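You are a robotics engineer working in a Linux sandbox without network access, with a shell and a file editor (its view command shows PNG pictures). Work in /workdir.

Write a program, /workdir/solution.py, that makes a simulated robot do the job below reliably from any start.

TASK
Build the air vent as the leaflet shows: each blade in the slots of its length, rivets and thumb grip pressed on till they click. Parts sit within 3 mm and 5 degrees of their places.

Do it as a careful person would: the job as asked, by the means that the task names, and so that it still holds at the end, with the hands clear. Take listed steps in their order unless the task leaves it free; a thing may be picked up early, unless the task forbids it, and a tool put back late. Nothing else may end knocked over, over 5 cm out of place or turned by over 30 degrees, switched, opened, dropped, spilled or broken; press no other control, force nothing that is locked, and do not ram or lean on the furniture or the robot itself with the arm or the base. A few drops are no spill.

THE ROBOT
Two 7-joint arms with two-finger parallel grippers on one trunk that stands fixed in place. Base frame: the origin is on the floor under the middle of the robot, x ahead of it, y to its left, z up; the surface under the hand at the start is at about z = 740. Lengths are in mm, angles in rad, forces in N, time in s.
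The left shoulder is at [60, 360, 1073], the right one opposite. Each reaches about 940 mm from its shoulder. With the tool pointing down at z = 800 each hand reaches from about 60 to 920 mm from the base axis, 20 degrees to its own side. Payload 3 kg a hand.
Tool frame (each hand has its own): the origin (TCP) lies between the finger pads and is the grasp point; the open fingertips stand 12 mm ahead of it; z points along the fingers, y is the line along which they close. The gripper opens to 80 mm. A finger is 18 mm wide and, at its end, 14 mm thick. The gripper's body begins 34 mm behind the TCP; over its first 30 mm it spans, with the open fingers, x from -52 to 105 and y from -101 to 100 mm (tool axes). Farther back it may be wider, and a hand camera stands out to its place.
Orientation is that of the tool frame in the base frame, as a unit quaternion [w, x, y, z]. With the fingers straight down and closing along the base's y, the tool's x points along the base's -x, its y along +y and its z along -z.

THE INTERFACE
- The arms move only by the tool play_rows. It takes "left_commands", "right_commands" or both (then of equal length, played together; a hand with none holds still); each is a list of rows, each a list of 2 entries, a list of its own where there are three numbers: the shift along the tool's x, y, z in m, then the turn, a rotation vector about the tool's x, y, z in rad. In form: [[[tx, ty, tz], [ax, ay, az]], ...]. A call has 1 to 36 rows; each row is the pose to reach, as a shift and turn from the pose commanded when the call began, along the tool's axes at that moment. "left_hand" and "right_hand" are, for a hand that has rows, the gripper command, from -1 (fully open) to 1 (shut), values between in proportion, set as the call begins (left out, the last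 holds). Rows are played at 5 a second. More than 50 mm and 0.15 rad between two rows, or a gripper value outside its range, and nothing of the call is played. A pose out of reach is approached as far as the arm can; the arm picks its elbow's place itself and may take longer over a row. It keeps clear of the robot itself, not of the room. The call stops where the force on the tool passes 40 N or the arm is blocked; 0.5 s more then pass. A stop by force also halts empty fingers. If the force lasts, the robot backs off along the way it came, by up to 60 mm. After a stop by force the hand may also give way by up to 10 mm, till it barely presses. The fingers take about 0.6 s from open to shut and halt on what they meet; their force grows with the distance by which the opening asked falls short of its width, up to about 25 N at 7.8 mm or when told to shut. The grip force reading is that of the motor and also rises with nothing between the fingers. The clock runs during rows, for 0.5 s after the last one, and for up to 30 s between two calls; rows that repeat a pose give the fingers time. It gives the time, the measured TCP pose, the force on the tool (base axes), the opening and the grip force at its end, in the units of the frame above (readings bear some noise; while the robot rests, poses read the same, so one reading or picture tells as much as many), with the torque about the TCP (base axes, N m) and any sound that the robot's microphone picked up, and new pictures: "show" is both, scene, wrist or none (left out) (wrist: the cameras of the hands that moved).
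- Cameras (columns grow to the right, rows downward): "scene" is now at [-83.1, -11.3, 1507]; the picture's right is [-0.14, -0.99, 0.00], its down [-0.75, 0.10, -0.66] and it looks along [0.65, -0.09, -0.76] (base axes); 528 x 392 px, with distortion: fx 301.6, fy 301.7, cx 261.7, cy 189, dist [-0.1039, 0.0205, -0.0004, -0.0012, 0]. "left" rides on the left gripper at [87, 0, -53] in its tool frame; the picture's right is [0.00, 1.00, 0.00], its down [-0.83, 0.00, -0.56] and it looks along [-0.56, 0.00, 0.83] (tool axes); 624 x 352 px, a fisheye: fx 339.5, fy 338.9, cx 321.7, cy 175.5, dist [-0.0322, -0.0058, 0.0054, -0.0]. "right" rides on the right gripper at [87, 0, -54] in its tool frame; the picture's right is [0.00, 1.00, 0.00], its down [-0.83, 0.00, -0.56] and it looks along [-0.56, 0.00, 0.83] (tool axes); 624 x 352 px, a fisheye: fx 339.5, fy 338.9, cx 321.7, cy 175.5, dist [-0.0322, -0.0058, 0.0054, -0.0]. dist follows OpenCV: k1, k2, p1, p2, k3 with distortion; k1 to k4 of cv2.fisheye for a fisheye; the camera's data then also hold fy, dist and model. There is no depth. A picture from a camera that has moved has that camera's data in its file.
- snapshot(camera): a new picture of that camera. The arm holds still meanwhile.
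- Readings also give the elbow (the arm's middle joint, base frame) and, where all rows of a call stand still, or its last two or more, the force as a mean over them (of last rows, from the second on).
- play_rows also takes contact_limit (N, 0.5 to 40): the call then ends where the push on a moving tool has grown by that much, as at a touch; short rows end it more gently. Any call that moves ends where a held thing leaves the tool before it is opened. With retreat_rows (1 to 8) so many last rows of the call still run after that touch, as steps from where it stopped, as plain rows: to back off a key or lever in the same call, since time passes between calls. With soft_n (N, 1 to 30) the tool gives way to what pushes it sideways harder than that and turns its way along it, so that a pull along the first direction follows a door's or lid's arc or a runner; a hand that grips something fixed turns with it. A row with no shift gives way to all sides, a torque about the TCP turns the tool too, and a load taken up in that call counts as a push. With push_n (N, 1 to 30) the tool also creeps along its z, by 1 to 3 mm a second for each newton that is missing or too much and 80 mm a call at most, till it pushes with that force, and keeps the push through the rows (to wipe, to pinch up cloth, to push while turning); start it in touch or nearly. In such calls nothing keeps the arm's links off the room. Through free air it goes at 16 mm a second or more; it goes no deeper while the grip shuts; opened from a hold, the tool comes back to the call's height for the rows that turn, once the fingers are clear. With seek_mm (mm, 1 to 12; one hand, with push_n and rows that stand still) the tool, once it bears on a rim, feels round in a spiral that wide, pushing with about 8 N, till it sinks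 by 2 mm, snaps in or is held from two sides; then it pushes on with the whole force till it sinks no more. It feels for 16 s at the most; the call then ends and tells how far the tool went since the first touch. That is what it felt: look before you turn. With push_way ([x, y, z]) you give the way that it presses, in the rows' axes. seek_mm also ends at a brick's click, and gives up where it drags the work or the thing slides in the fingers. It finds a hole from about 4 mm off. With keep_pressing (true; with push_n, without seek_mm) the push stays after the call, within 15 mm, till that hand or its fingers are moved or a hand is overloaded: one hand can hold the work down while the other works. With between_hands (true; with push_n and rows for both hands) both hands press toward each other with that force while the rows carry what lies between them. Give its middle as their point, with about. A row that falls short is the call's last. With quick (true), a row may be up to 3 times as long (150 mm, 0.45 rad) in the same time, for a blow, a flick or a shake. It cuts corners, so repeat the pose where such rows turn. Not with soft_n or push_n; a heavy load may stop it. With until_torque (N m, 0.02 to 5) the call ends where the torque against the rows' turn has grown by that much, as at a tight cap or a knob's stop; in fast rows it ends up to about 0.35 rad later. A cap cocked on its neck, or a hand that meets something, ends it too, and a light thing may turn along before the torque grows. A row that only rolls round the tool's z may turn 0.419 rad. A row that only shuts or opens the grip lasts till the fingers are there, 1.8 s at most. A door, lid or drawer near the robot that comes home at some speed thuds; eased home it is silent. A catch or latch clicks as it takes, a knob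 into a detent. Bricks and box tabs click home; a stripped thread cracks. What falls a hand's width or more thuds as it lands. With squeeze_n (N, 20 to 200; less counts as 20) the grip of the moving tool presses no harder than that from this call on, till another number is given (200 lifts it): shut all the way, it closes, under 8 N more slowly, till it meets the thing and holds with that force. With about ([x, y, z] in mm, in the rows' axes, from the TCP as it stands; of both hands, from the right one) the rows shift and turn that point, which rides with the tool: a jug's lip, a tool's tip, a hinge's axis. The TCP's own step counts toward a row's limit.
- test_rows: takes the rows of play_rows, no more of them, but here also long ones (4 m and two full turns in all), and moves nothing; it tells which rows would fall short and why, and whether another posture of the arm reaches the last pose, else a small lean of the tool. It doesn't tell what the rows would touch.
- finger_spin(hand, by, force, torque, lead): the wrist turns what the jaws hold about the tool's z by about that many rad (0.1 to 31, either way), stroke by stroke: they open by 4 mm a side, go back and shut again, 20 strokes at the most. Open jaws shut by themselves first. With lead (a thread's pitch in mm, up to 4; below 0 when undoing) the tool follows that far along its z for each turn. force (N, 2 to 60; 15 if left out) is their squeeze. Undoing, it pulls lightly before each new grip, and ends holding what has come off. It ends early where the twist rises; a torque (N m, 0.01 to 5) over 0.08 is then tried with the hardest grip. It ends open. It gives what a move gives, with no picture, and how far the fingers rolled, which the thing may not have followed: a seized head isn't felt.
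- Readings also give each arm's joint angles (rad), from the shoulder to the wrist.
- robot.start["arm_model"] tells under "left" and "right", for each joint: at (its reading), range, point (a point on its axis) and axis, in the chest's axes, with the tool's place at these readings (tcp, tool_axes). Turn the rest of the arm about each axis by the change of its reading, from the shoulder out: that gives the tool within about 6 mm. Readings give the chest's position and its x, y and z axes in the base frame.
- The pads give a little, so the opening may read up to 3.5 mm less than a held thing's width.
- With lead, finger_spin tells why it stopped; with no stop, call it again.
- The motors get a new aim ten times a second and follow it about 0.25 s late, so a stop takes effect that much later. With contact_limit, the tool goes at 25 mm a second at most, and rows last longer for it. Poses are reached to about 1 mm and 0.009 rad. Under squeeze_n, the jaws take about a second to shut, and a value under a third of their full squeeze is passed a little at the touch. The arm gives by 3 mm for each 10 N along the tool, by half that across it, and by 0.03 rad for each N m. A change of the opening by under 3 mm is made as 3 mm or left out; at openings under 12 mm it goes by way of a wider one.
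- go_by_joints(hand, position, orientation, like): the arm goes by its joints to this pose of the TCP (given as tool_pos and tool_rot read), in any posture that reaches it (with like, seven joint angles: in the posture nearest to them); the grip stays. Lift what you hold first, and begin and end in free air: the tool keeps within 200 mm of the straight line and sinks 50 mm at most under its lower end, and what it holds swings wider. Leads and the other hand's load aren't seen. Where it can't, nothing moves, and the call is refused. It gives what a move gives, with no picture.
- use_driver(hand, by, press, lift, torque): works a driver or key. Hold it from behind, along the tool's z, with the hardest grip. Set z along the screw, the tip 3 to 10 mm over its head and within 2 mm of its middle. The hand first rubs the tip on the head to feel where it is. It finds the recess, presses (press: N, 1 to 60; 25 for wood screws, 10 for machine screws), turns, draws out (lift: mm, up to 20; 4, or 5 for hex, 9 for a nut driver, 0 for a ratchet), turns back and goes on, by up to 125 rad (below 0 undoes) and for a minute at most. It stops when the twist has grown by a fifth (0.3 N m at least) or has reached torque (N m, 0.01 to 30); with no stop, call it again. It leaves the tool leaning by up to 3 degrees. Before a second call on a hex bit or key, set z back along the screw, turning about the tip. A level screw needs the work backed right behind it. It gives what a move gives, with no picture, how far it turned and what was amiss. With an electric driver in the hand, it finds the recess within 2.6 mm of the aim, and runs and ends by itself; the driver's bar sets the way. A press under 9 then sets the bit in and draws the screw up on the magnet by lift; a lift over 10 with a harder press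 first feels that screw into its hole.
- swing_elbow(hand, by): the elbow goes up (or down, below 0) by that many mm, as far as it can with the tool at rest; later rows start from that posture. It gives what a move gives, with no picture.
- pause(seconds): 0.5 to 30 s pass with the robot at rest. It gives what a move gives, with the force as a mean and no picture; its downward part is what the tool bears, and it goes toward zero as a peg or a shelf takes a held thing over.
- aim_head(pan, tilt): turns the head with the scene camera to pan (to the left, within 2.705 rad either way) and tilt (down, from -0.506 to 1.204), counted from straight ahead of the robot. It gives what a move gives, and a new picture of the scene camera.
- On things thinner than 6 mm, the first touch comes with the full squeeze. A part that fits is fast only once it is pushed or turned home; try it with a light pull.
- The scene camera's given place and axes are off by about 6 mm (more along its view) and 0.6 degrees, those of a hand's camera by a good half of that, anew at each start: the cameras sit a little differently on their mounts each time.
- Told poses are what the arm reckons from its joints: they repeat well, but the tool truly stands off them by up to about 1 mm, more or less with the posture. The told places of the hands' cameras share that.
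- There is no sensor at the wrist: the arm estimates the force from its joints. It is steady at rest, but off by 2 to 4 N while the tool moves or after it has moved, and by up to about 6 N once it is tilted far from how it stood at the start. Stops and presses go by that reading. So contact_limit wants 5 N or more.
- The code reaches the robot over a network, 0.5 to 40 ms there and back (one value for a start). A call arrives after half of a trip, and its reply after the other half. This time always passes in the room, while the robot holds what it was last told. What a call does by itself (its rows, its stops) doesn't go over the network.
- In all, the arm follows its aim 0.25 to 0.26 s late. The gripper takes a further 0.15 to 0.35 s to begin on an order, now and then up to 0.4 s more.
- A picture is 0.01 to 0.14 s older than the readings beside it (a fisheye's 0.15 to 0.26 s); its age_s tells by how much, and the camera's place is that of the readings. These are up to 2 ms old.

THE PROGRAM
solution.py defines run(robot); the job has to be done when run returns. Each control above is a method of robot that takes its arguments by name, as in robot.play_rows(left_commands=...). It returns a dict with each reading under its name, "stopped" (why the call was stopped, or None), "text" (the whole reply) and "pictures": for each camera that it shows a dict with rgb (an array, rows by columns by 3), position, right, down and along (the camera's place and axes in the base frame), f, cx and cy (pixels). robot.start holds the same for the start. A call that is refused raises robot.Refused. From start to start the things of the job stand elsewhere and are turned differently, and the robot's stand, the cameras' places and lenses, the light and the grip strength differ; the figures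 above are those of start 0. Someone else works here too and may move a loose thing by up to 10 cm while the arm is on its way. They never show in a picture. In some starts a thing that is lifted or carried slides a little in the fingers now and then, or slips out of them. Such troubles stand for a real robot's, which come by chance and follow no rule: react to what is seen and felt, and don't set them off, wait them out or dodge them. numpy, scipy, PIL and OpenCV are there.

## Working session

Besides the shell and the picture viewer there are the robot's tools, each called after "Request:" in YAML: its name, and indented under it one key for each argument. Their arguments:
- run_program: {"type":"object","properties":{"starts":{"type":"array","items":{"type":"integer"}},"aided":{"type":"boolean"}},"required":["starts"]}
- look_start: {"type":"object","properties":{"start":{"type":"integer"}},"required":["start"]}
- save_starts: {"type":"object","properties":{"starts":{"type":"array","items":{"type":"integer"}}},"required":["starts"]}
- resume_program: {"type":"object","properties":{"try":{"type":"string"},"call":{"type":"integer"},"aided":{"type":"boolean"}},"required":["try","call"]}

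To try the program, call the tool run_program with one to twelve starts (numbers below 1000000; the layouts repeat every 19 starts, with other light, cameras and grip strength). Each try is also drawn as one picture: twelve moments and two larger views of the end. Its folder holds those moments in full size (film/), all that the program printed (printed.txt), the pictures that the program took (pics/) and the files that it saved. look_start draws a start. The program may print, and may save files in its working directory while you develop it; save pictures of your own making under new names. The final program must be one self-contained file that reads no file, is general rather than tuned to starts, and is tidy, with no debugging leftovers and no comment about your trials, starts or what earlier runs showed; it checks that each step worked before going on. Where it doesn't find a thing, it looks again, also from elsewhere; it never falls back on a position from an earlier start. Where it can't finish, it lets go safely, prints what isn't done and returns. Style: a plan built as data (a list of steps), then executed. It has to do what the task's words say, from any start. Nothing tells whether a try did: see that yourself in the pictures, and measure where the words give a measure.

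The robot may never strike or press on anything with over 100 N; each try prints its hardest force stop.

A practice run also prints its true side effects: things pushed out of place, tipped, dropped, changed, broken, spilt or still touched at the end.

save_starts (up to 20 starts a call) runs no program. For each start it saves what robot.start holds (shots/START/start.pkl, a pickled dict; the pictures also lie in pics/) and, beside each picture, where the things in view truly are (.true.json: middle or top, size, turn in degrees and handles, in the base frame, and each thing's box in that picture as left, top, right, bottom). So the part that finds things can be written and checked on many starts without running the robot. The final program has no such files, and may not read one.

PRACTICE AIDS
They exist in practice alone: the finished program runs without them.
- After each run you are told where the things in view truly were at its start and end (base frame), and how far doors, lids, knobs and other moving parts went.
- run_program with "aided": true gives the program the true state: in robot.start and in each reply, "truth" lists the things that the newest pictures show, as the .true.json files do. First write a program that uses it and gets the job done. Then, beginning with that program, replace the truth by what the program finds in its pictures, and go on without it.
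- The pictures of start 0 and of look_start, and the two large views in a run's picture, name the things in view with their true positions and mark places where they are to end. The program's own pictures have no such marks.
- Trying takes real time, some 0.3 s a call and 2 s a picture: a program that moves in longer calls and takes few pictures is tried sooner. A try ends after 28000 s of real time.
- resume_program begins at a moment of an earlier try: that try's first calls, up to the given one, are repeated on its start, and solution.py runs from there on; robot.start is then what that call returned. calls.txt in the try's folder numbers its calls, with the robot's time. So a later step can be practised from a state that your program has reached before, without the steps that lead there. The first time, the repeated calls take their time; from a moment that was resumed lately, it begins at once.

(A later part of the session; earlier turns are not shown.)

```bash
cd /workdir && cat dev/src/65_eyes.py
```

```text
# ---------------------------------------------------------------- finding and measuring things

LOOSE = ((RAIL, 2), (GRIP, 1), (RIVET, 4))

# How far poses may be off, along and about x, y and z; a load's pitch is given as the shift of its ends.
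IN_FINGERS = (1.5, 0.15, 0.7, 0.003, 0.7, 0.003)
ARM_ERROR = (1, 1, 1, 0.003, 0.003, 0.003)
IN_SEAT = (0.5, 0.3, 0.2, 0.01, 0.002, 0.004)
NUDGE = 6.0  # how far a touch may have moved the frame

# Shares of a thing's outline that lie on edges of the pictures.
BARELY_SEEN, SEEN, CLEARLY_SEEN = 0.23, 0.45, 0.55


def levelled(place, like):
    """place, but as high and as level as the pose like."""
    spin = place[:3, :3] @ like[:3, :3].T
    return flat(*place[:2, 3], like[2, 3], heading(spin[:, 0])) @ pose(axes=like[:3, :3])


class Eyes:
    """Looks through the hands' cameras and keeps the bench's things where they are seen."""

    def __init__(self, bench):
        self.bench = bench
        self.dice = np.random.default_rng(0)

    # -- taking views

    def look(self, hand):
        other = self.bench.other(hand)
        return hand.look([hand_blocks(other.opening).at(other.pose), other.links()])

    def look_with(self, *hands):
        return [self.look(hand) for hand in hands if hand]

    def viewpoints(self, hand, points, distance, pitch=-0.3, unlike=(), along=None, holder=None):
        """Costs, poses and postures from which the hand's camera sees the points, the best first.

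        unlike lists views to differ from, along is a line to look along either way, and holder is a hand that is
        to come down with its load meanwhile.
        """
        bench, other = self.bench, self.bench.other(hand)
        ways = np.array(list(itertools.product(np.arange(16) * np.pi / 8, (-0.55, -0.3, 0, 0.25, 0.5), (1, 1.25, 1.6))))
        tools = np.array([viewing_pose(points.mean(axis=0), distance * far, yaw, tilt) for yaw, tilt, far in ways])
        joints, room = hand.arm.solve(tools)
        cameras = tools @ CAMERA_MOUNT
        cost = (np.abs(ways[:, 1] - pitch) + 2 * (ways[:, 2] - 1) + 0.08 * np.abs(joints - hand.joints).sum(axis=1)
                + 2 * np.maximum(0.3 - room, 0) + hand.strain(joints) / 2)
        for view in unlike:
            cost += 1.5 * np.maximum(tools[:, :3, 1] @ view.tool.pose[:3, 1], 0)
        if along is not None:
            cost += 3 * (1 - np.abs(cameras[:, :3, 2] @ along))
        swept = [holder.body().at(shift(z=-HOVER)).grown(3)] if holder else []
        screens = Blocks.join([*(thing.blocks for thing in bench.all(LEAFLET)), HAND_BODY.at(other.pose), other.links(),
                               *([HAND_BODY.at(lifted(holder.pose, -HOVER / 2))] if holder else [])])
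        options = []
        for k in np.nonzero((room > 0.05) & (bench.gaps(hand, joints, tools, swept) > TRAVEL_GAP + 2))[0]:
            hidden = screens.hide(cameras[k, :3, 3], points).mean()
            if hidden < 0.5:
                options.append((cost[k] + 4 * hidden, tools[k], joints[k]))
        return sorted(options, key=lambda option: option[0])

    def post(self, hands, points, distance, **wishes):
        """Sends the best placed of the hands to where it sees the points, and gives that hand."""
        options = [(*option, hand) for hand in hands
                   for option in self.viewpoints(hand, points, distance, **wishes)[:4]]
        for _, tool, joints, hand in sorted(options, key=lambda option: option[0]):
            if self.bench.route(hand, tool, joints):
                self.bench.travel(hand, tool, joints)
                if hand.opening < WIDE_OPEN - 5:
                    hand.fingers(WIDE_OPEN)
                return hand
        return None

    def views_of(self, target, distance, count, hands=None, pitch=-0.3):
        """Views of a place from different sides."""
        hands = hands or self.bench.free_hands
        nearest = min(hands, key=lambda hand: np.linalg.norm(hand.arm.shoulder - target))
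        if np.linalg.norm(self.bench.other(nearest).pose[:3, 3] - target) < 350:
            self.bench.park(self.bench.other(nearest))
        points, views = target + 12 * np.array([X + Z, Z - X, Y + Z, Z - Y]), []
        for _ in range(count):
            hand = (self.post([nearest], points, distance, pitch=pitch, unlike=views)
                    or self.post(hands, points, 1.5 * distance, pitch=pitch, unlike=views))
            if not hand:
                raise Missing('there is no place to look from')
            views.append(self.look(hand))
        return views

    def watcher(self, holder):
        """Posts the other hand where it sees the holder's load from the side; gives it, if there is such a place."""
        load = holder.load
        points = carry(lifted(load.pose, -HOVER / 2), load.kind.outline.points[::len(load.kind.outline.points) // 25])
        return self.post([self.bench.other(holder)], points, 160 + 0.6 * load.kind.size, pitch=0.25,
                         along=holder.pose[:3, 1], holder=holder)

    def overview(self):
        """Views of the whole table."""
        views = []
        for hand in self.bench.free_hands:
            self.bench.park(self.bench.other(hand))
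            for x, y, z, pitch in ((470, 0.8, 1080, 0.05), (450, 0.8, 1060, -0.4), (520, 0.15, 1060, -0.3)):
                try:
                    self.bench.travel(hand, tool_pose((x, y * hand.arm.shoulder[1], z), 0, pitch))
                except Trouble:
                    continue
                views.append(self.look(hand))
        return views

    # -- fitting things to views

    def sightings(self, thing, chain, views, local=np.eye(4)):
        """Sightings of the thing as the chain of guesses places it, with local at its end."""
        bench, outline, blocks = self.bench, thing.kind.outline.at(local), thing.kind.blocks.at(local)
        others = [*bench.lying([thing]), *(hand.load.blocks for hand in bench.hands if hand.load not in (None, thing))]
        screens = [Blocks.join(others)] if others else []
        return [Sighting(view, outline, chain, blocks, [view.screens, *screens]) for view in views]

    def rails_on(self, thing, guess, views):
        """Sightings of the rails that are seated on the thing: they hide its edges, and stand in for them."""
        return [seen for rail in self.bench.all(RAIL) if rail.base is thing and rail.sure
                for seen in self.sightings(rail, (guess,), views, rail.local)]

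    def refine(self, thing, views, reach):
        """Fits a lying thing to the views, within reach of where it is thought to be; gives its sightings."""
        swing = min(1.4 * reach / thing.kind.size, 0.6)
        guess = Guess(thing.pose, (reach, reach, 0.25, 0.001, 0.001, swing))
        own = self.sightings(thing, (guess,), views)
        sightings = own + self.rails_on(thing, guess, views)
        nearest = min(np.linalg.norm(view.camera[:3, 3] - guess.pose[:3, 3]) for view in views)
        step = max(reach / 8, nearest / 260)
        shifts, turns = spots(reach, step), spots(swing, step / thing.kind.size)
        scan(sightings, guess, shifts, shifts, [0], [0], [0], turns)
        fit(sightings, [guess])
        if thing.kind.slender:
            fit_ends(sightings, guess, 5 * reach)
        thing.put(levelled(guess.pose, guess.prior), thing.base)
        return own

    def spot(self, thing, views, places, reach):
        """Puts the thing at whichever of the places the views bear out best; tells whether they do."""
        before, results = thing.pose, []
        for place in [thing.least_turned(place) for place in places]:
            thing.put(place, thing.base)
            sightings = self.refine(thing, views, reach)
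            results.append((merit(sightings), support(sightings), thing.pose))
        _, share, place = max(results, key=lambda result: result[0])
        thing.put(place if share > SEEN else before, thing.base)
        return share > SEEN

    def mosaic(self, views, leave=(), middle=None, reach=0, cell=2.5):
        """A mosaic of the table, or of a part of it, with the known things covered."""
        bench = self.bench
        low, high = bench.ends
        if middle is not None:
            low, high = np.maximum(low, middle[:2] - reach), np.minimum(high, middle[:2] + reach)
        screens = [*(thing.blocks.grown(6) for thing in bench.all(LEAFLET)),
                   *(hand.load.blocks for hand in bench.hands if hand.load)]
        mosaic = Mosaic(views, low, high, cell, Blocks.join(screens) if screens else None)
        for blocks in bench.lying(leave):
            mosaic.cover(blocks.grown(4))
        return mosaic

    def groove(self, grip, place, view):
        """What the view shows of the underside of the thumb grip at that place: above 0 a groove, below 0 none."""
        points = carry(place, [[(x, y, -8) for y in spots(5.5, 0.25)] for x in spots(10, 1)])
        eye, screens = view.camera[:3, 3], Blocks.join([view.screens, *self.bench.lying([grip])])
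        if unit(place[:3, 3] - eye) @ place[:3, 2] < 0.35 or screens.hide(eye, points[::5, ::4].reshape(-1, 3)).any():
            return 0.0
        shades = view.sample(view.smooth, view.pixels(points))[..., 0].mean(axis=0)
        banks = np.minimum(np.maximum.accumulate(shades), np.maximum.accumulate(shades[::-1])[::-1])
        return min((banks - shades).max() / shades.mean(), 0.25) - 0.06

    def find_groove(self, grip, views):
        """Tells the thumb grip's underside from its top, with more views if need be."""
        for looks_left in (2, 1, 0):
            below, above = (sum(self.groove(grip, grip.pose @ side, view) for view in views)
                            for side in (np.eye(4), UPSIDE_DOWN))
            if abs(below - above) > 0.1 or not looks_left:
                break
            hand = self.post(self.bench.free_hands, grip.blocks.corners()[0], 150, pitch=0.1, along=grip.pose[:3, 2],
                             unlike=views[-1:] if looks_left < 2 else ())
            views = [*views, self.look(hand)] if hand else views
        if above > below:
            grip.put(grip.pose @ UPSIDE_DOWN, None)
            self.refine(grip, views, 2)

    def inspect(self, thing, first=True):
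        """Looks closely where the thing is thought to be, for any way that it may lie; tells whether it is there."""
        kind, middle = thing.kind, thing.pose[:3, 3]
        views = self.views_of(middle, 140 + kind.size, 3 if kind is GRIP else 2, pitch=0 if kind is GRIP else -0.3)
        mosaic = self.mosaic(views, self.bench.family(thing), middle, kind.size + 45, 1.0 if kind.size < 30 else 2.5)
        finds = [mosaic.find(kind, rest) for rest in kind.rests]
        places = [place for score, place in finds if score > max(0.25, max(score for score, _ in finds) - 0.25)]
        if kind not in (FRAME, RACK, RAIL, RIVET):
            places += [pose(place[:3, 3]) @ HALF_TURN @ pose(axes=place[:3, :3]) for place in places]
        before = thing.pose
        thing.sure = self.spot(thing, views, [before, *places], 3 + kind.size / 20)
        if thing.sure and apart(before, thing.pose)[0] > 5:
            thing.put(thing.pose, None)
        if thing.sure and first and apart(before, thing.pose)[0] > 25:
            thing.sure = False
            return self.inspect(thing, first=False)
        if thing.sure and kind is GRIP:
            self.find_groove(thing, views)
        for other in self.bench.things:
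            loose = other.base is None and other.kind is not LEAFLET
            if loose and other is not thing and other.blocks.gap(thing.blocks) < 30:
                self.spot(other, views, [other.pose], 6)
        return thing.sure

    def locate(self, thing):
        """Finds a lying thing: where it was, else round about, else anywhere on the table."""
        before, base = thing.pose, thing.base
        if self.inspect(thing):
            return
        for reach in (130 + thing.kind.size, 2000):
            views = self.overview() if reach > 1000 else self.views_of(before[:3, 3], 330, 2)
            doubtful = [other for other in self.bench.all(thing.kind) if not other.sure]
            mosaic = self.mosaic(views, [*self.bench.family(thing), *doubtful], before[:3, 3], reach)
            for _ in range(3):
                finds = [mosaic.find(thing.kind, rest) for rest in thing.kind.rests]
                score, place = max(finds, key=lambda find: find[0])
                if score < 0.3:
                    break
                thing.put(thing.least_turned(place), None)
                with contextlib.suppress(Missing):
                    if self.inspect(thing):
                        return
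                thing.put(before, base)
                mosaic.cover(thing.kind.blocks.at(place).grown(8))
        raise Missing(f'the {thing.kind.name} is nowhere to be seen')

    def rummage(self, thing, views):
        """Looks for a thing at any slant on or among the others; tells whether the views show it."""
        kind, known = thing.kind, self.bench.obstacles([thing])

        def fitted(place, roll):
            offset = Guess(np.eye(4), (3, 3, 3, roll, 0.05, 0.05))
            sightings = self.sightings(thing, (Guess(place), offset), views)
            fit(sightings, [offset])
            if kind.slender:
                fit_ends(sightings, offset, 25)
            return merit(sightings), support(sightings), place @ offset.pose

        finds = [fitted(hunt(kind, views, known, thing.pose[:3, 3], 90, self.dice), 0.05) for _ in range(3)]
        if kind.slender:
            place = max(finds, key=lambda find: find[0])[2]
            level = place @ turn(X, -np.arctan2(place[2, 1], place[2, 2]))
            finds += [fitted(level @ turn(X, roll), FIRM) for roll in (0, np.pi / 2, -np.pi / 2)]
            finds = [(worth + 40 * (abs(at[2, 1] * at[2, 2]) < 0.02), share, at) for worth, share, at in finds
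                     if at[2, 2] > -0.7]
        _, share, place = max(finds, key=lambda find: find[0])
        gap = kind.blocks.at(place).gap(known)
        thing.sure = share > CLEARLY_SEEN and gap < 5
        if thing.sure:
            thing.put(lifted(place, -gap if abs(gap) < 2 else 0), None)
        return thing.sure

    def fit_load(self, holder, tool, views):
        """A guess at how the holder's load lies in its fingers, with its sightings; tool is the guess at the hand."""
        load, size = holder.load, holder.load.kind.size
        local = Guess(inverse(holder.grasp.tool), np.divide(IN_FINGERS, (1, 1, 1, 1, size, 1)))
        local.pose = load.local
        sightings = self.sightings(load, (tool, local), views)
        if any(view.chain[1] is not holder.mount for view in views):
            turns = spots(min(0.6, 18 / size), 1.2 / size)
            search(sightings, local, spots(8, 1.1), [0], spots(9, 1.1), [0], turns, [0])
            if load.kind.slender:
                fit_ends(sightings, local, 25)
            holder.grasp = replace(holder.grasp, tool=inverse(local.prior))
        return local, sightings

    @staticmethod
    def note_load(load, local, sightings):
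        load.sure = support(sightings) > SEEN
        if not load.sure:
            raise Trouble(f'the {load.kind.name} does not show in the fingers as it should')
        load.local = local.pose

    def align(self, views):
        """Shifts the later views till they show the frame where the first one does, and gives that pose."""
        frame, places = self.bench.frame, []
        for view in views:
            guess = Guess(frame.pose, (0.5, 0.5, 0.2, FIRM, FIRM, 0.002))
            sightings = self.sightings(frame, (guess,), [view]) + self.rails_on(frame, guess, [view])
            search(sightings, guess, spots(4.3, 0.7), spots(4.3, 0.7), [0], [0], [0], [0])
            places.append(guess.pose)
            view.tool.pose = places[0] @ inverse(guess.pose) @ view.tool.pose
        return places[0]

    def fit_frame(self, views, reach=NUDGE):
        """A guess at the frame, within reach of where it was last seen, with its sightings."""
        frame = self.bench.frame
        frame.sure = self.spot(frame, views, [frame.pose], reach)
        if not frame.sure:
            raise Trouble('the frame is not where it was')
        guess = Guess(self.align(views), (3, 3, 1, 0.003, 0.003, 0.03))
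        sightings = self.sightings(frame, (guess,), views)
        fit(sightings + self.rails_on(frame, guess, views), [guess, *(view.tool for view in views[1:])], (2.5, 1.5))
        return guess, sightings

    def gauge_load(self, holder, views):
        """The pose of the holder's load, as the other hand sees it in its views."""
        tool = Guess(holder.pose, ARM_ERROR)
        local, sightings = self.fit_load(holder, tool, views)
        fit(sightings, [local, tool])
        self.note_load(holder.load, local, sightings)
        return tool.pose @ local.pose

    def gauge_seat(self, holder, views, anchor, first=False, reach=NUDGE):
        """Gives the pose of the anchor, which is the frame or a part in it, and measures the holder's load.

        The holder's own view comes first. The load has to show the first time; later it may be lost against a
        background of its own colour.
        """
        frame, sightings = self.fit_frame(views, reach)
        local, held = self.fit_load(holder, views[0].tool, views)
        chain = (frame,)
        if anchor.base:
            chain += (Guess(anchor.local), Guess(np.eye(4), IN_SEAT))
            sightings += self.sightings(anchor, chain, views)
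        fit(sightings + held, [*chain, local, *(view.tool for view in views[1:])])
        if first or support(held) > SEEN:
            self.note_load(holder.load, local, held)
        return placed(chain)

    def misfit(self, part, seat, views):
        """How far a part that was let go is from its seat in the frame; it is put where it is seen."""
        frame, _ = self.fit_frame(views)
        lever = max(part.kind.size, 50)
        offset = Guess(np.eye(4), (0.4, 0.4, 0.5, 0.02, 0.4 / lever, 0.005))
        seen = self.sightings(part, (frame, Guess(seat), offset), views)
        along = spots(9, 0.75) if part.kind is GRIP else spots(0.5, 0.5)
        search(seen, offset, along, spots(0.5, 0.5), np.arange(0, 10, 0.7), [0], spots(6, 1) / lever, [0])
        if support(seen) < (CLEARLY_SEEN if part.fallen and part.kind.colour == 'pale' else SEEN):
            return np.inf
        part.local = seat @ offset.pose
        corners = part.kind.blocks.corners().reshape(-1, 3)
        return np.linalg.norm(carry(offset.pose, corners) - corners, axis=1).max()

    def has_left(self, part, views):
        """Whether the views show that a part is no longer where it was set into the frame."""
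        offset = Guess(np.eye(4), IN_SEAT)
        seen = self.sightings(part, (Guess(part.pose), offset), views)
        search(seen, offset, [0], spots(1, 0.5), [0], [0] if part.kind is RAIL else spots(0.1, 0.05), [0], [0])
        return tally(seen)[1] > 200 and support(seen) < (SEEN if part.kind is RAIL else BARELY_SEEN)

    # -- getting to know the table

    def chart_room(self, views):
        """Finds the walls and the leaflets."""
        bench = self.bench
        low, high = Mosaic(views, (160, -1100), (1300, 900), 5).table_ends()
        bench.room, bench.ends = walls(*(high - 8)), (low + 6, high - 10)
        mosaic = Mosaic(views, *bench.ends, 4)
        bench.things = [thing for thing in bench.things if thing.kind is not LEAFLET]
        foot, before = Blocks.of(((4, -208, 0), (24, 208, 0))), Blocks.of(((-14, -228, 0), (6, 228, 0)))
        for _ in range(2):
            score, place = mosaic.match('pale', foot, before, spots(0.25, 0.02))
            if score > 0.6:
                guess = Guess(place @ LEAFLET.rests[0], (FREE, FREE, 1, FIRM, FIRM, FREE))
                sightings = [Sighting(view, LEAFLET.outline, (guess,), screens=[view.screens]) for view in views]
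                scan(sightings, guess, spots(8, 1.5), spots(24, 2), [0], [0], [0], spots(0.02, 0.01))
                fit(sightings, [guess], (5, 3, 2))
                bench.things.append(Thing(LEAFLET, guess.pose))
                mosaic.cover(LEAFLET.blocks.at(guess.pose).grown(10))

    def chart(self, mosaic, wanted):
        """Adds the best finds of the mosaic till there are so many things of each kind."""
        for kind, count in wanted:
            while len(self.bench.all(kind)) < count:
                score, place = mosaic.find(kind, kind.rests[0])
                if score < 0.4:
                    break
                self.bench.things.append(Thing(kind, place))
                mosaic.cover(kind.blocks.at(place).grown(40 if kind is RACK else 8))

    def calibrate(self, hand, views):
        """Finds how the camera truly sits, from the hand's open fingers and, if that is known, the frame."""
        fingers = finger_outline(hand.opening)
        offset, told = Guess(np.eye(4), (FREE,) * 6), Guess(hand.told_mount)
        hand.mount.pose = told.pose
        scan([Sighting(view, fingers.at(inverse(told.pose)), (view.tool, told, offset)) for view in views[:2]], offset,
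             spots(7, 0.6), spots(7, 0.6), spots(13, 1.0), [0], [0], [0])
        hand.mount.pose = told.pose @ inverse(offset.pose)
        sightings, free = [Sighting(view, fingers, (view.tool,)) for view in views], [hand.mount]
        for frame in self.bench.all(FRAME):
            self.refine(frame, views, 9)
            guess = Guess(frame.pose, (FREE, FREE, 0.3, FIRM, FIRM, FREE))
            sightings += self.sightings(frame, (guess,), views)
            free += [guess, *(view.tool for view in views)]
        fit(sightings, free, (5, 3.5, 2.5, 1.5, 1.5))
        return support(sightings)

    def survey(self):
        """Calibrates the cameras and charts the room and the things."""
        bench = self.bench
        bench.things, bench.clutter = [thing for thing in bench.things if thing.kind is LEAFLET], []
        views = self.overview()
        for hand in bench.hands:
            self.calibrate(hand, [view for view in views if view.chain[1] is hand.mount])
        self.chart_room(views)
        self.chart(self.mosaic(views, cell=4), ((FRAME, 1), (RACK, 1), (STAND, 1)))
        if not bench.all(FRAME):
            raise Trouble('the frame is nowhere to be seen')
        for hand in bench.hands[::-1]:
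            bench.park(bench.other(hand))
            if self.calibrate(hand, self.views_of(bench.frame.pose[:3, 3], 240, 3, [hand])) < 0.6:
                raise Trouble(f'the {hand.side} camera\'s pictures do not fit the frame')
        bench.frame.sure = True
        self.chart_room(views)
        bench.things = [thing for thing in bench.things if thing.kind in (LEAFLET, FRAME)]
        mosaic = self.mosaic(views)
        self.chart(mosaic, ((RACK, 1), (STAND, 1)))
        bench.clutter = mosaic.clutter()
        for blocks in bench.clutter:
            mosaic.cover(blocks.grown(5))
        self.chart(mosaic, LOOSE)
        if not bench.all(RACK):
            raise Trouble('the blade rack is nowhere to be seen')

    def sort_blades(self):
        """Tells the blades in the rack apart by where their ends show."""
        (rack,), kinds = self.bench.all(RACK), list(BLADES.values())
        self.bench.things = [thing for thing in self.bench.things if thing.kind not in kinds]
        blades = [Thing(kinds[-1], shift(0, row, 18), rack, sure=True) for row in RACK_ROWS]
        self.bench.things += blades
        views = self.views_of(rack.pose[:3, 3], 220, 4)
        rack.sure = self.spot(rack, views, [rack.pose], 7)
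        if not rack.sure:
            self.locate(rack)
            raise Trouble('the blade rack was not where it had been')
        scores = np.zeros((len(blades), len(kinds)))
        for (i, blade), (k, kind) in itertools.product(enumerate(blades), enumerate(kinds)):
            ends = kind.outline.only((np.abs(kind.outline.points[:, 0]) > kind.size - 11.5))
            guess = Guess(blade.local, (3, 1, 1, FIRM, FIRM, FIRM))
            sightings = [Sighting(seen.view, ends, (Guess(rack.pose), guess), kind.blocks, seen.screens)
                         for seen in self.sightings(blade, (), views)]
            scores[i, k] = scan(sightings, guess, spots(2, 0.5), spots(0.8, 0.4), [0], [0], [0], [0])
        for i, k in zip(*linear_sum_assignment(-scores)):
            blades[i].kind = kinds[k]
        if sum(kinds[row.argmax()] is blade.kind for row, blade in zip(scores, blades)) < len(blades) - 1:
            raise Trouble('the blades\' lengths do not show clearly')
```

```bash
cd /workdir && cat dev/src/80_work.py dev/src/90_plan.py
```

```text
# ---------------------------------------------------------------- building

TRIES = 8        # at a step of the plan
ACTIONS = 20     # on the way of one part to its seat, in one try
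TOLERANCE = 2.0  # how far any corner of a part may be from its place
PROBES = ((0, 0), (0, 0), (1.3, 0), (-1.3, 0), (0, 1.3), (0, -1.3))  # where to feel for a hole


@dataclass(eq=False)
class Fitting:
    """Where a part goes: seat is its pose on the part of the fitting on, or else in the frame.

    It begins to enter lead above its seat, and may be let go drop above it.
    """
    name: str
    kind: Kind
    seat: np.ndarray
    lead: float
    drop: float = 1.0
    clicks: bool = False
    on: object = None

    @property
    def place(self):
        """The seat in the frame."""
        return self.on.place @ self.seat if self.on else self.seat


class Builder:
    """Takes the parts to their seats, one action at a time, by what is seen and felt."""

    def __init__(self, robot):
        self.robot = robot
        self.bench = Bench(robot)
        self.eyes = Eyes(self.bench)
        self.built = {}

    # -- steps of the plan

    def survey(self):
        self.eyes.survey()

    def sort_blades(self):
        self.eyes.sort_blades()

    def free_rack(self):
        """Slides the rack a little, across its blades, if a hand could not get at every blade where it lies."""
        bench, (rack,) = self.bench, self.bench.all(RACK)

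        def pickable(blade, margin):
            return any(holds(bench, hand, blade, blade.pose, blade.kind.grasps, margin=margin) for hand in bench.hands)

        self.make_room(rack, [(0, y, 0) for y in spots(40, 10)], bench.family(rack)[1:], pickable)

    def free_frame(self, fittings):
        """Slides the frame a little if a hand could not get at every seat where it lies."""
        moves = [move for move in itertools.product(spots(42, 14), spots(42, 14), spots(0.4, 0.2))
                 if np.hypot(*move[:2]) < 46]
        self.make_room(self.bench.frame, moves, fittings,
                       lambda fitting, margin: any(self.finals(fitting, margin=margin).values()))

    def make_room(self, thing, moves, needs, is_met):
        """If a need is not met, makes the least of the moves (x, y, yaw in the thing's axes) by which all are."""
        if not thing.sure:
            self.eyes.locate(thing)
        unmet = [need for need in needs if not is_met(need, 7)]
        start, others = thing.pose, Blocks.join(self.bench.lying(self.bench.family(thing)))
        for x, y, yaw in sorted(moves, key=lambda move: np.hypot(*move[:2]) + 80 * abs(move[2])) if unmet else ():
            thing.local = goal = start @ flat(x, y, 0, yaw)
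            roomy = (all(member.blocks.gap(others) > 6 for member in self.bench.family(thing))
                     and all(is_met(need, 10) for need in unmet) and all(is_met(need, 7) for need in needs))
            thing.local = start
            if roomy:
                return self.slide(thing, goal)

    def build_in(self, fitting):
        """Works on till the part is in its seat; earlier ones that have left theirs come first."""
        self.built.setdefault(fitting, None)
        for _ in range(ACTIONS):
            wanting = [earlier for earlier, part in self.built.items() if not part]
            if not wanting:
                return
            self.advance(wanting[0])
        raise Trouble(f'the {fitting.name} gets no nearer to its seat')

    def finish(self):
        """Lays down what a hand still holds, and takes the hands clear."""
        for hand in self.bench.hands:
            if hand.load:
                self.put_down(any_resting_place(self.bench, hand))
        for hand in self.bench.hands:
            self.bench.park(hand)

    # -- choosing the next action

    def finals(self, fitting, part=None, margin=5.0):
        """For each hand, the holds by which it could set such a part into the seat."""
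        part = part or Thing(fitting.kind, np.eye(4))
        place = lifted(self.bench.frame.pose @ fitting.place, fitting.drop)
        return {hand: holds(self.bench, hand, part, place, fitting.kind.grasps, LETTING_GO, margin)
                for hand in self.bench.hands}

    def seating(self, hand, fitting):
        """The holds by which the hand can set its load into the seat as it has it now."""
        place = lifted(self.bench.frame.pose @ fitting.place, fitting.drop)
        return holds(self.bench, hand, hand.load, place, [present_grasp(hand)], LETTING_GO, 3.0)

    def part_for(self, fitting):
        bench = self.bench
        parts = [thing for thing in bench.all(fitting.kind) if thing not in self.built.values()]
        if not parts:
            parts = [Thing(fitting.kind, shift(*bench.frame.pose[:2, 3]) @ fitting.kind.rests[0])]
            bench.things += parts
        return min(parts, key=lambda part: (not part.fallen, part.base not in bench.hands, not part.sure,
                                            np.linalg.norm(part.pose[:3, 3] - bench.frame.pose[:3, 3])))

    def advance(self, fitting):
        """Does the one thing that brings the part nearer to its seat from where it is now."""
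        bench, part = self.bench, self.part_for(fitting)
        for hand in bench.hands:
            if hand.load not in (None, part):
                self.put_down(any_resting_place(bench, hand))
        if not bench.frame.sure:
            self.eyes.locate(bench.frame)
        if part.base in bench.hands:
            self.carry_on(part.base, fitting)
        elif part.base is bench.frame:
            self.settle(part, fitting)
        elif part.base and not part.base.sure:
            self.eyes.locate(part.base)
        elif not part.sure:
            self.find(part, fitting)
        elif hold := best_pick(bench, part, self.finals(fitting, part)):
            self.pick(hold, part)
        elif pull := not part.base and best_pull(bench, part):
            self.drag(*pull, part)
        else:
            part.sure = False
            raise Trouble(f'there is no way to pick up the {part.kind.name}')

    def find(self, part, fitting):
        """Finds a part. One that has fallen may also be in its seat, or on other things; a missing one has fallen."""
        eyes, frame, last = self.eyes, self.bench.frame, part.pose
        if part.fallen:
            views = eyes.views_of(last[:3, 3], 190 + part.kind.size, 4, pitch=-0.1)
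            if apart(last, frame.pose @ fitting.place)[0] < 70:
                part.put(frame.pose @ fitting.place, frame)
                if eyes.misfit(part, fitting.place, views) < np.inf:
                    return
                part.put(last, None)
            if eyes.rummage(part, views):
                return
        try:
            eyes.locate(part)
        except Missing:
            part.put(shift(*frame.pose[:2, 3]) @ part.kind.rests[0], None)
            part.fallen = True
            raise

    def carry_on(self, hand, fitting):
        """Sets the hand's load in if it is held rightly for that; else hands it over or lays it down."""
        bench, part = self.bench, hand.load
        if not part.sure:
            return self.put_down(any_resting_place(bench, hand))
        if hold := cheapest(self.seating(hand, fitting)):
            return self.insert(hold, fitting)
        finals = self.finals(fitting, part)
        if meeting := meeting_place(bench, hand, handovers(part.kind, present_grasp(hand), finals[bench.other(hand)])):
            return self.hand_over(*meeting)
        self.put_down(resting_place(bench, hand, finals) or any_resting_place(bench, hand))

    def recover(self):
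        """After a trouble: notes what has left the fingers, and lifts the hands off the things."""
        for hand in self.bench.hands:
            if hand.bound_for is not None:
                hand.setbacks.append(hand.bound_for)
            hand.wait(0.5)
            if hand.load and not hand.grips(hand.grasp.width):
                lost = hand.load
                lost.put(shift(*lost.pose[:2, 3]) @ lost.kind.rests[0], None)
                lost.sure, lost.fallen, hand.load = False, True, None
                print(f'The {lost.kind.name} has left the fingers.')
        for hand in self.bench.hands:
            if hand.blocks().at(hand.pose).gap(self.bench.obstacles()) < TRAVEL_GAP:
                hand.feel(lifted(hand.aim, 35), 15, 12)

    # -- the actions

    def come_down(self, hold, thing):
        """Comes down to a lying thing, after a last look at it."""
        hand, grasp = hold.hand, hold.grasp
        tool = inverse(thing.pose) @ hold.tool
        self.bench.approach(hand, hold.tool, hold.joints)
        if hand.opening < WIDE_OPEN - 5:
            hand.fingers(WIDE_OPEN)
        if not self.eyes.spot(thing, [self.eyes.look(hand)], [thing.pose], 4):
            for doubtful in (thing, thing.base or thing):
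                doubtful.sure = False
            raise Trouble(f'the {thing.kind.name} is not where it was')
        goal = thing.pose @ tool
        hand.fingers(grasp.width + grasp.spare)
        thing.sure = False
        hand.creep(lifted(goal, 17), 14)
        hand.creep(goal, 5)

    def take(self, hold, thing):
        """Shuts the fingers on a lying thing."""
        hand, grasp = hold.hand, hold.grasp
        self.come_down(hold, thing)
        hand.fingers(0)
        if not hand.grips(grasp.width):
            hand.fingers(grasp.width + grasp.spare)
            raise Trouble(f'the fingers did not close on the {thing.kind.name}')
        thing.sure = True

    def drag(self, hold, way, part):
        """Draws a part over the table, between the fingers or with their shut tips behind it."""
        hand, grasp = hold.hand, hold.grasp
        self.come_down(hold, part)
        hand.fingers(0)
        hand.feel(pose(way) @ hand.aim, 10, 8)
        part.put(pose(hand.pose[:3, 3] - hold.tool[:3, 3]) @ part.pose, None)
        if grasp.width:
            hand.fingers(grasp.width + grasp.spare)
        else:
            hand.move(pose(-3 * unit(way)) @ hand.aim, 15)
        hand.move(lifted(hand.aim, HOVER), 25)

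    def pick(self, hold, part):
        hand = hold.hand
        self.take(hold, part)
        hand.load, hand.grasp, part.base, part.local = part, hold.grasp, hand, inverse(hold.grasp.tool)
        part.fallen = False
        hand.move(lifted(hand.aim, HOVER), 25)

    def slide(self, thing, goal):
        """Moves the frame or the rack over the table."""
        move = goal @ inverse(thing.pose)
        hold = cheapest([hold for hand in self.bench.free_hands
                         for hold in holds(self.bench, hand, thing, thing.pose, thing.kind.grasps)
                         if reaches(self.bench, hand, thing, [(hold.grasp, move @ hold.tool)])])
        if not hold:
            raise Trouble(f'there is no way to take hold of the {thing.kind.name}')
        hand, tool = hold.hand, inverse(thing.pose) @ hold.tool
        self.bench.park(self.bench.other(hand))
        self.take(hold, thing)
        thing.sure = False
        hand.feel(lifted(goal @ tool, 0.5), 10, 10)
        thing.local = levelled(hand.pose @ inverse(tool), goal)
        hand.fingers(hold.grasp.width + hold.grasp.spare)
        hand.move(lifted(hand.aim, HOVER), 25)
        self.eyes.locate(thing)

    def hand_over(self, giving, taking):
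        bench, giver, taker, part = self.bench, giving.hand, taking.hand, giving.hand.load
        bench.travel(giver, giving.tool, giving.joints)
        views = [self.eyes.look(taker)] if self.eyes.watcher(giver) else []
        place = self.eyes.gauge_load(giver, views) if views else part.pose
        if not meetings(part.kind, present_grasp(giver), taking.grasp):
            return
        before = place @ taking.tool @ shift(z=-HOVER)
        bench.travel(taker, before, taker.arm.follow(before[None], taking.joints[None])[0][0])
        goal = self.eyes.gauge_load(giver, [*views, self.eyes.look(taker)]) @ taking.tool
        taker.fingers(taking.grasp.width + taking.grasp.spare)
        try:
            taker.creep(goal @ shift(z=-17), 14)
            taker.creep(goal, 5)
            taker.fingers(0)
            if not taker.grips(taking.grasp.width):
                raise Trouble(f'the {taker.side} hand did not close on the {part.kind.name}')
        except Trouble:
            taker.fingers(taking.grasp.width + taking.grasp.spare)
            taker.move(taker.aim @ shift(z=-HOVER), 20)
            raise
        giver.fingers(giver.grasp.width + giver.grasp.spare)
        taker.load, taker.grasp, part.base, part.local = part, taking.grasp, taker, inverse(taking.grasp.tool)
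        giver.load = None
        giver.move(giver.aim @ shift(z=-HOVER), 20)
        taker.wait(0.5)
        taker.check_load()

    def put_down(self, hold):
        hand, part = hold.hand, hold.hand.load
        self.bench.approach(hand, hold.tool, hold.joints)
        if not hand.feel(lifted(hold.tool, 12), 10):
            hand.feel(lifted(hold.tool, -3))
        hand.move(lifted(hand.pose, 0.7))
        rest = lifted(hold.tool, -CLEARANCE) @ part.local
        self.let_go(hand, None)
        part.local = rest

    def let_go(self, hand, base):
        """Opens the fingers as far as there is room, moves them off whatever is nearest, and lifts the hand."""
        part, width = hand.load, hand.grasp.width
        others = self.bench.obstacles([part])
        opening = next((width + spare for spare in (8, 6, 4)
                        if finger_blocks(width + spare).at(lifted(hand.pose, 0.5)).gap(others) > 1), width + LETTING_GO)
        part.put(part.pose, base)
        part.sure, hand.load = False, None
        hand.fingers(opening)
        sideways = np.array([shift(y=y) for y in (0, -0.3, 0.3, -0.6, 0.6)])
        fingers = finger_blocks(max(hand.opening, width)).at(lifted(hand.pose @ sideways, 2))
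        hand.move(lifted(hand.aim @ sideways[fingers.gap(self.bench.obstacles(), 1.5).argmax()], 0.3))
        hand.move(lifted(hand.aim, HOVER), 25)
        hand.fingers(WIDE_OPEN)

    def insert(self, hold, fitting):
        bench, hand, part = self.bench, hold.hand, hold.hand.load
        anchor = self.built[fitting.on] if fitting.on else bench.frame
        bench.approach(hand, hold.tool, hold.joints)
        watcher = self.eyes.watcher(hand)
        goal = None
        for reach in (NUDGE, 0.8, 0.8, 0.8):
            views = self.eyes.look_with(hand, watcher)
            seat = self.eyes.gauge_seat(hand, views, anchor, goal is None, reach) @ fitting.seat
            self.check_built(views)
            tools = [seat @ twin @ inverse(part.local) for twin in part.kind.twins]
            before, goal = goal, min(tools, key=lambda tool: apart(tool, hand.pose)[1])
            if not any(apart(option.tool, goal)[1] < 0.1 for option in self.seating(hand, fitting)):
                raise Trouble(f'the {part.kind.name} has shifted too far in the fingers')
            if before is None:
                hand.creep(lifted(goal, hand.pose[2, 3] - goal[2, 3]))
            hand.creep(lifted(goal, fitting.lead + 5))
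            if before is not None and np.dot(apart(before, goal), (1, 60)) < 1.5:
                break
        self.lower(hand, goal, fitting)
        if part.kind.slender:
            seat = self.eyes.gauge_seat(hand, self.eyes.look_with(hand, watcher), anchor) @ fitting.seat
            ends = carry(inverse(seat) @ part.pose, part.kind.size * np.array([X, -X]))
            if ends[:, 2].max() > fitting.drop + 3.5:
                raise Trouble(f'the {fitting.name} has not gone in at both ends')
        self.let_go(hand, bench.frame)
        self.settle(part, fitting, self.eyes.look_with(hand, watcher))

    def check_built(self, views):
        """Checks that the parts which nothing holds down yet are still in their seats."""
        seated = {fitting: part for fitting, part in self.built.items() if part}
        rails = {fitting: part for fitting, part in seated.items() if part.kind is RAIL}
        for fitting, part in (rails or seated).items():
            if not any(other.on is fitting for other in seated) and self.eyes.has_left(part, views):
                part.put(part.pose, None)
                part.sure, part.fallen, self.built[fitting] = False, True, None
                raise Trouble(f'the {fitting.name} has left its seat')

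    def settle(self, part, fitting, views=()):
        """Checks a part that was let go in the frame, and presses it down while it stands proud or has not clicked."""
        for tamps_left in (2, 1, 0):
            views = views or self.eyes.views_of(part.pose[:3, 3], 150 + part.kind.size, 2, pitch=0.1)
            misfit = self.eyes.misfit(part, fitting.place, views)
            if self.bench.ears.clicked if fitting.clicks else misfit <= TOLERANCE:
                part.local, part.sure, self.built[fitting] = fitting.place, True, part
                self.bench.ears.clicked = False
                for hand in self.bench.hands:
                    hand.setbacks, hand.dead_ends = [], []
                return self.check_built(views)
            if not tamps_left or misfit == np.inf or np.hypot(*step_between(fitting.place, part.local)[:2]) > TOLERANCE:
                break
            self.tamp(part, fitting)
            views = ()
        part.sure, part.fallen = misfit < np.inf, True
        part.put(part.pose, None)
        raise Trouble(f'the {fitting.name} is not in its seat')

    def lower(self, hand, goal, fitting):
        """Lowers the load into its seat, as far as the fingers let it, and presses it home if it has to click."""
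        heights = np.arange(0, fitting.drop + 1, 0.25)
        fingers = finger_blocks(hand.grasp.width + LETTING_GO).at(np.array([lifted(goal, up) for up in heights]))
        lowest = heights[np.argmax(fingers.gap(self.bench.obstacles(), 1) > 0)]
        highest = lowest + (6.5 if fitting.clicks else 1.5)
        self.bench.ears.clicked = False
        for x, y in PROBES if fitting.clicks else PROBES[:2]:
            if x or y:
                hand.move(lifted(hand.aim, goal[2, 3] + fitting.lead + 2 - hand.aim[2, 3]), 15)
                hand.move(shift(x, y, fitting.lead + 2) @ goal)
            hand.feel(shift(x, y, lowest - 2.5) @ goal, 3)
            if hand.pose[2, 3] - goal[2, 3] <= highest:
                break
        for way in () if fitting.clicks else ({'rows': 4}, {'seek_mm': 2.5}):
            if hand.pose[2, 3] - goal[2, 3] > highest:
                hand.push(8, **way)
                hand.ease_off()
        height = hand.pose[2, 3] - goal[2, 3]
        if height > highest:
            hand.load.sure = not hand.setbacks
            raise Trouble(f'the {fitting.name} met something {height:.0f} mm above its seat')
        if fitting.clicks:
            hand.press()

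    def tamp(self, part, fitting):
        """Presses a part down with the shut fingertips."""
        top = shift(z=part.kind.blocks.corners()[..., 2].max())
        touches = pinches([top], 0, 0, 0)
        hold = cheapest([hold for hand in self.bench.free_hands
                         for hold in holds(self.bench, hand, part, part.pose, touches)])
        if not hold:
            raise Trouble(f'there is no way to press on the {fitting.name}')
        hand = hold.hand
        self.bench.approach(hand, hold.tool, hold.joints)
        hand.fingers(0)
        hand.creep(lifted(hold.tool, 8), 14)
        hand.feel(lifted(hold.tool, -fitting.lead), 3)
        if fitting.clicks:
            hand.press()
        hand.move(lifted(hold.tool, HOVER), 25)


# ---------------------------------------------------------------- the plan

def leaflet_order():
    """The fittings in the leaflet's order: blades from the longest down, rails, rivets, thumb grip."""
    blades = {row: Fitting(kind.name, kind, shift(0, row, -2), lead=12) for row, kind in BLADES.items()}
    rails = [Fitting(f'{name} keeper rail', RAIL, on_side_bar(side, 0, 4.5), lead=6, drop=4.75)
             for name, side in (('first', -1), ('second', 1))]
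    rivets = [Fitting(f'rivet at the {end} end of the {rail.name}', RIVET, shift(x, 0, 9.5),
                      lead=14, clicks=True, on=rail)
              for rail in rails for end, x in (('wide', 75.5), ('narrow', -75.5))]
    grip = Fitting('thumb grip', GRIP, shift(z=11), lead=7, clicks=True, on=blades[0])
    return [*blades.values(), *rails, *rivets, grip]


FITTINGS = leaflet_order()
PLAN = [('look over the table', Builder.survey, ()),
        ('tell the blades apart', Builder.sort_blades, ()),
        ('give the rack room', Builder.free_rack, ()),
        ('give the frame room', Builder.free_frame, (FITTINGS,)),
        *((f'put in the {fitting.name}', Builder.build_in, (fitting,)) for fitting in FITTINGS)]


def carry_out(builder, action, arguments):
    """Tries a step till it works; tells whether it did."""
    for attempt in range(TRIES):
        try:
            if attempt:
                builder.recover()
            action(builder, *arguments)
            return True
        except (Trouble, builder.robot.Refused) as trouble:
            print(f'Trouble: {trouble}.')
    return False


def run(robot):
    builder = Builder(robot)
    for done, (title, action, arguments) in enumerate(PLAN):
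        if not carry_out(builder, action, arguments):
            print('Not done:', '; '.join(step[0] for step in PLAN[done:]))
            carry_out(builder, Builder.recover, ())
            break
        print(f'Done: {title}.')
    if not carry_out(builder, Builder.finish, ()):
        print('Not done: take the hands clear')
```

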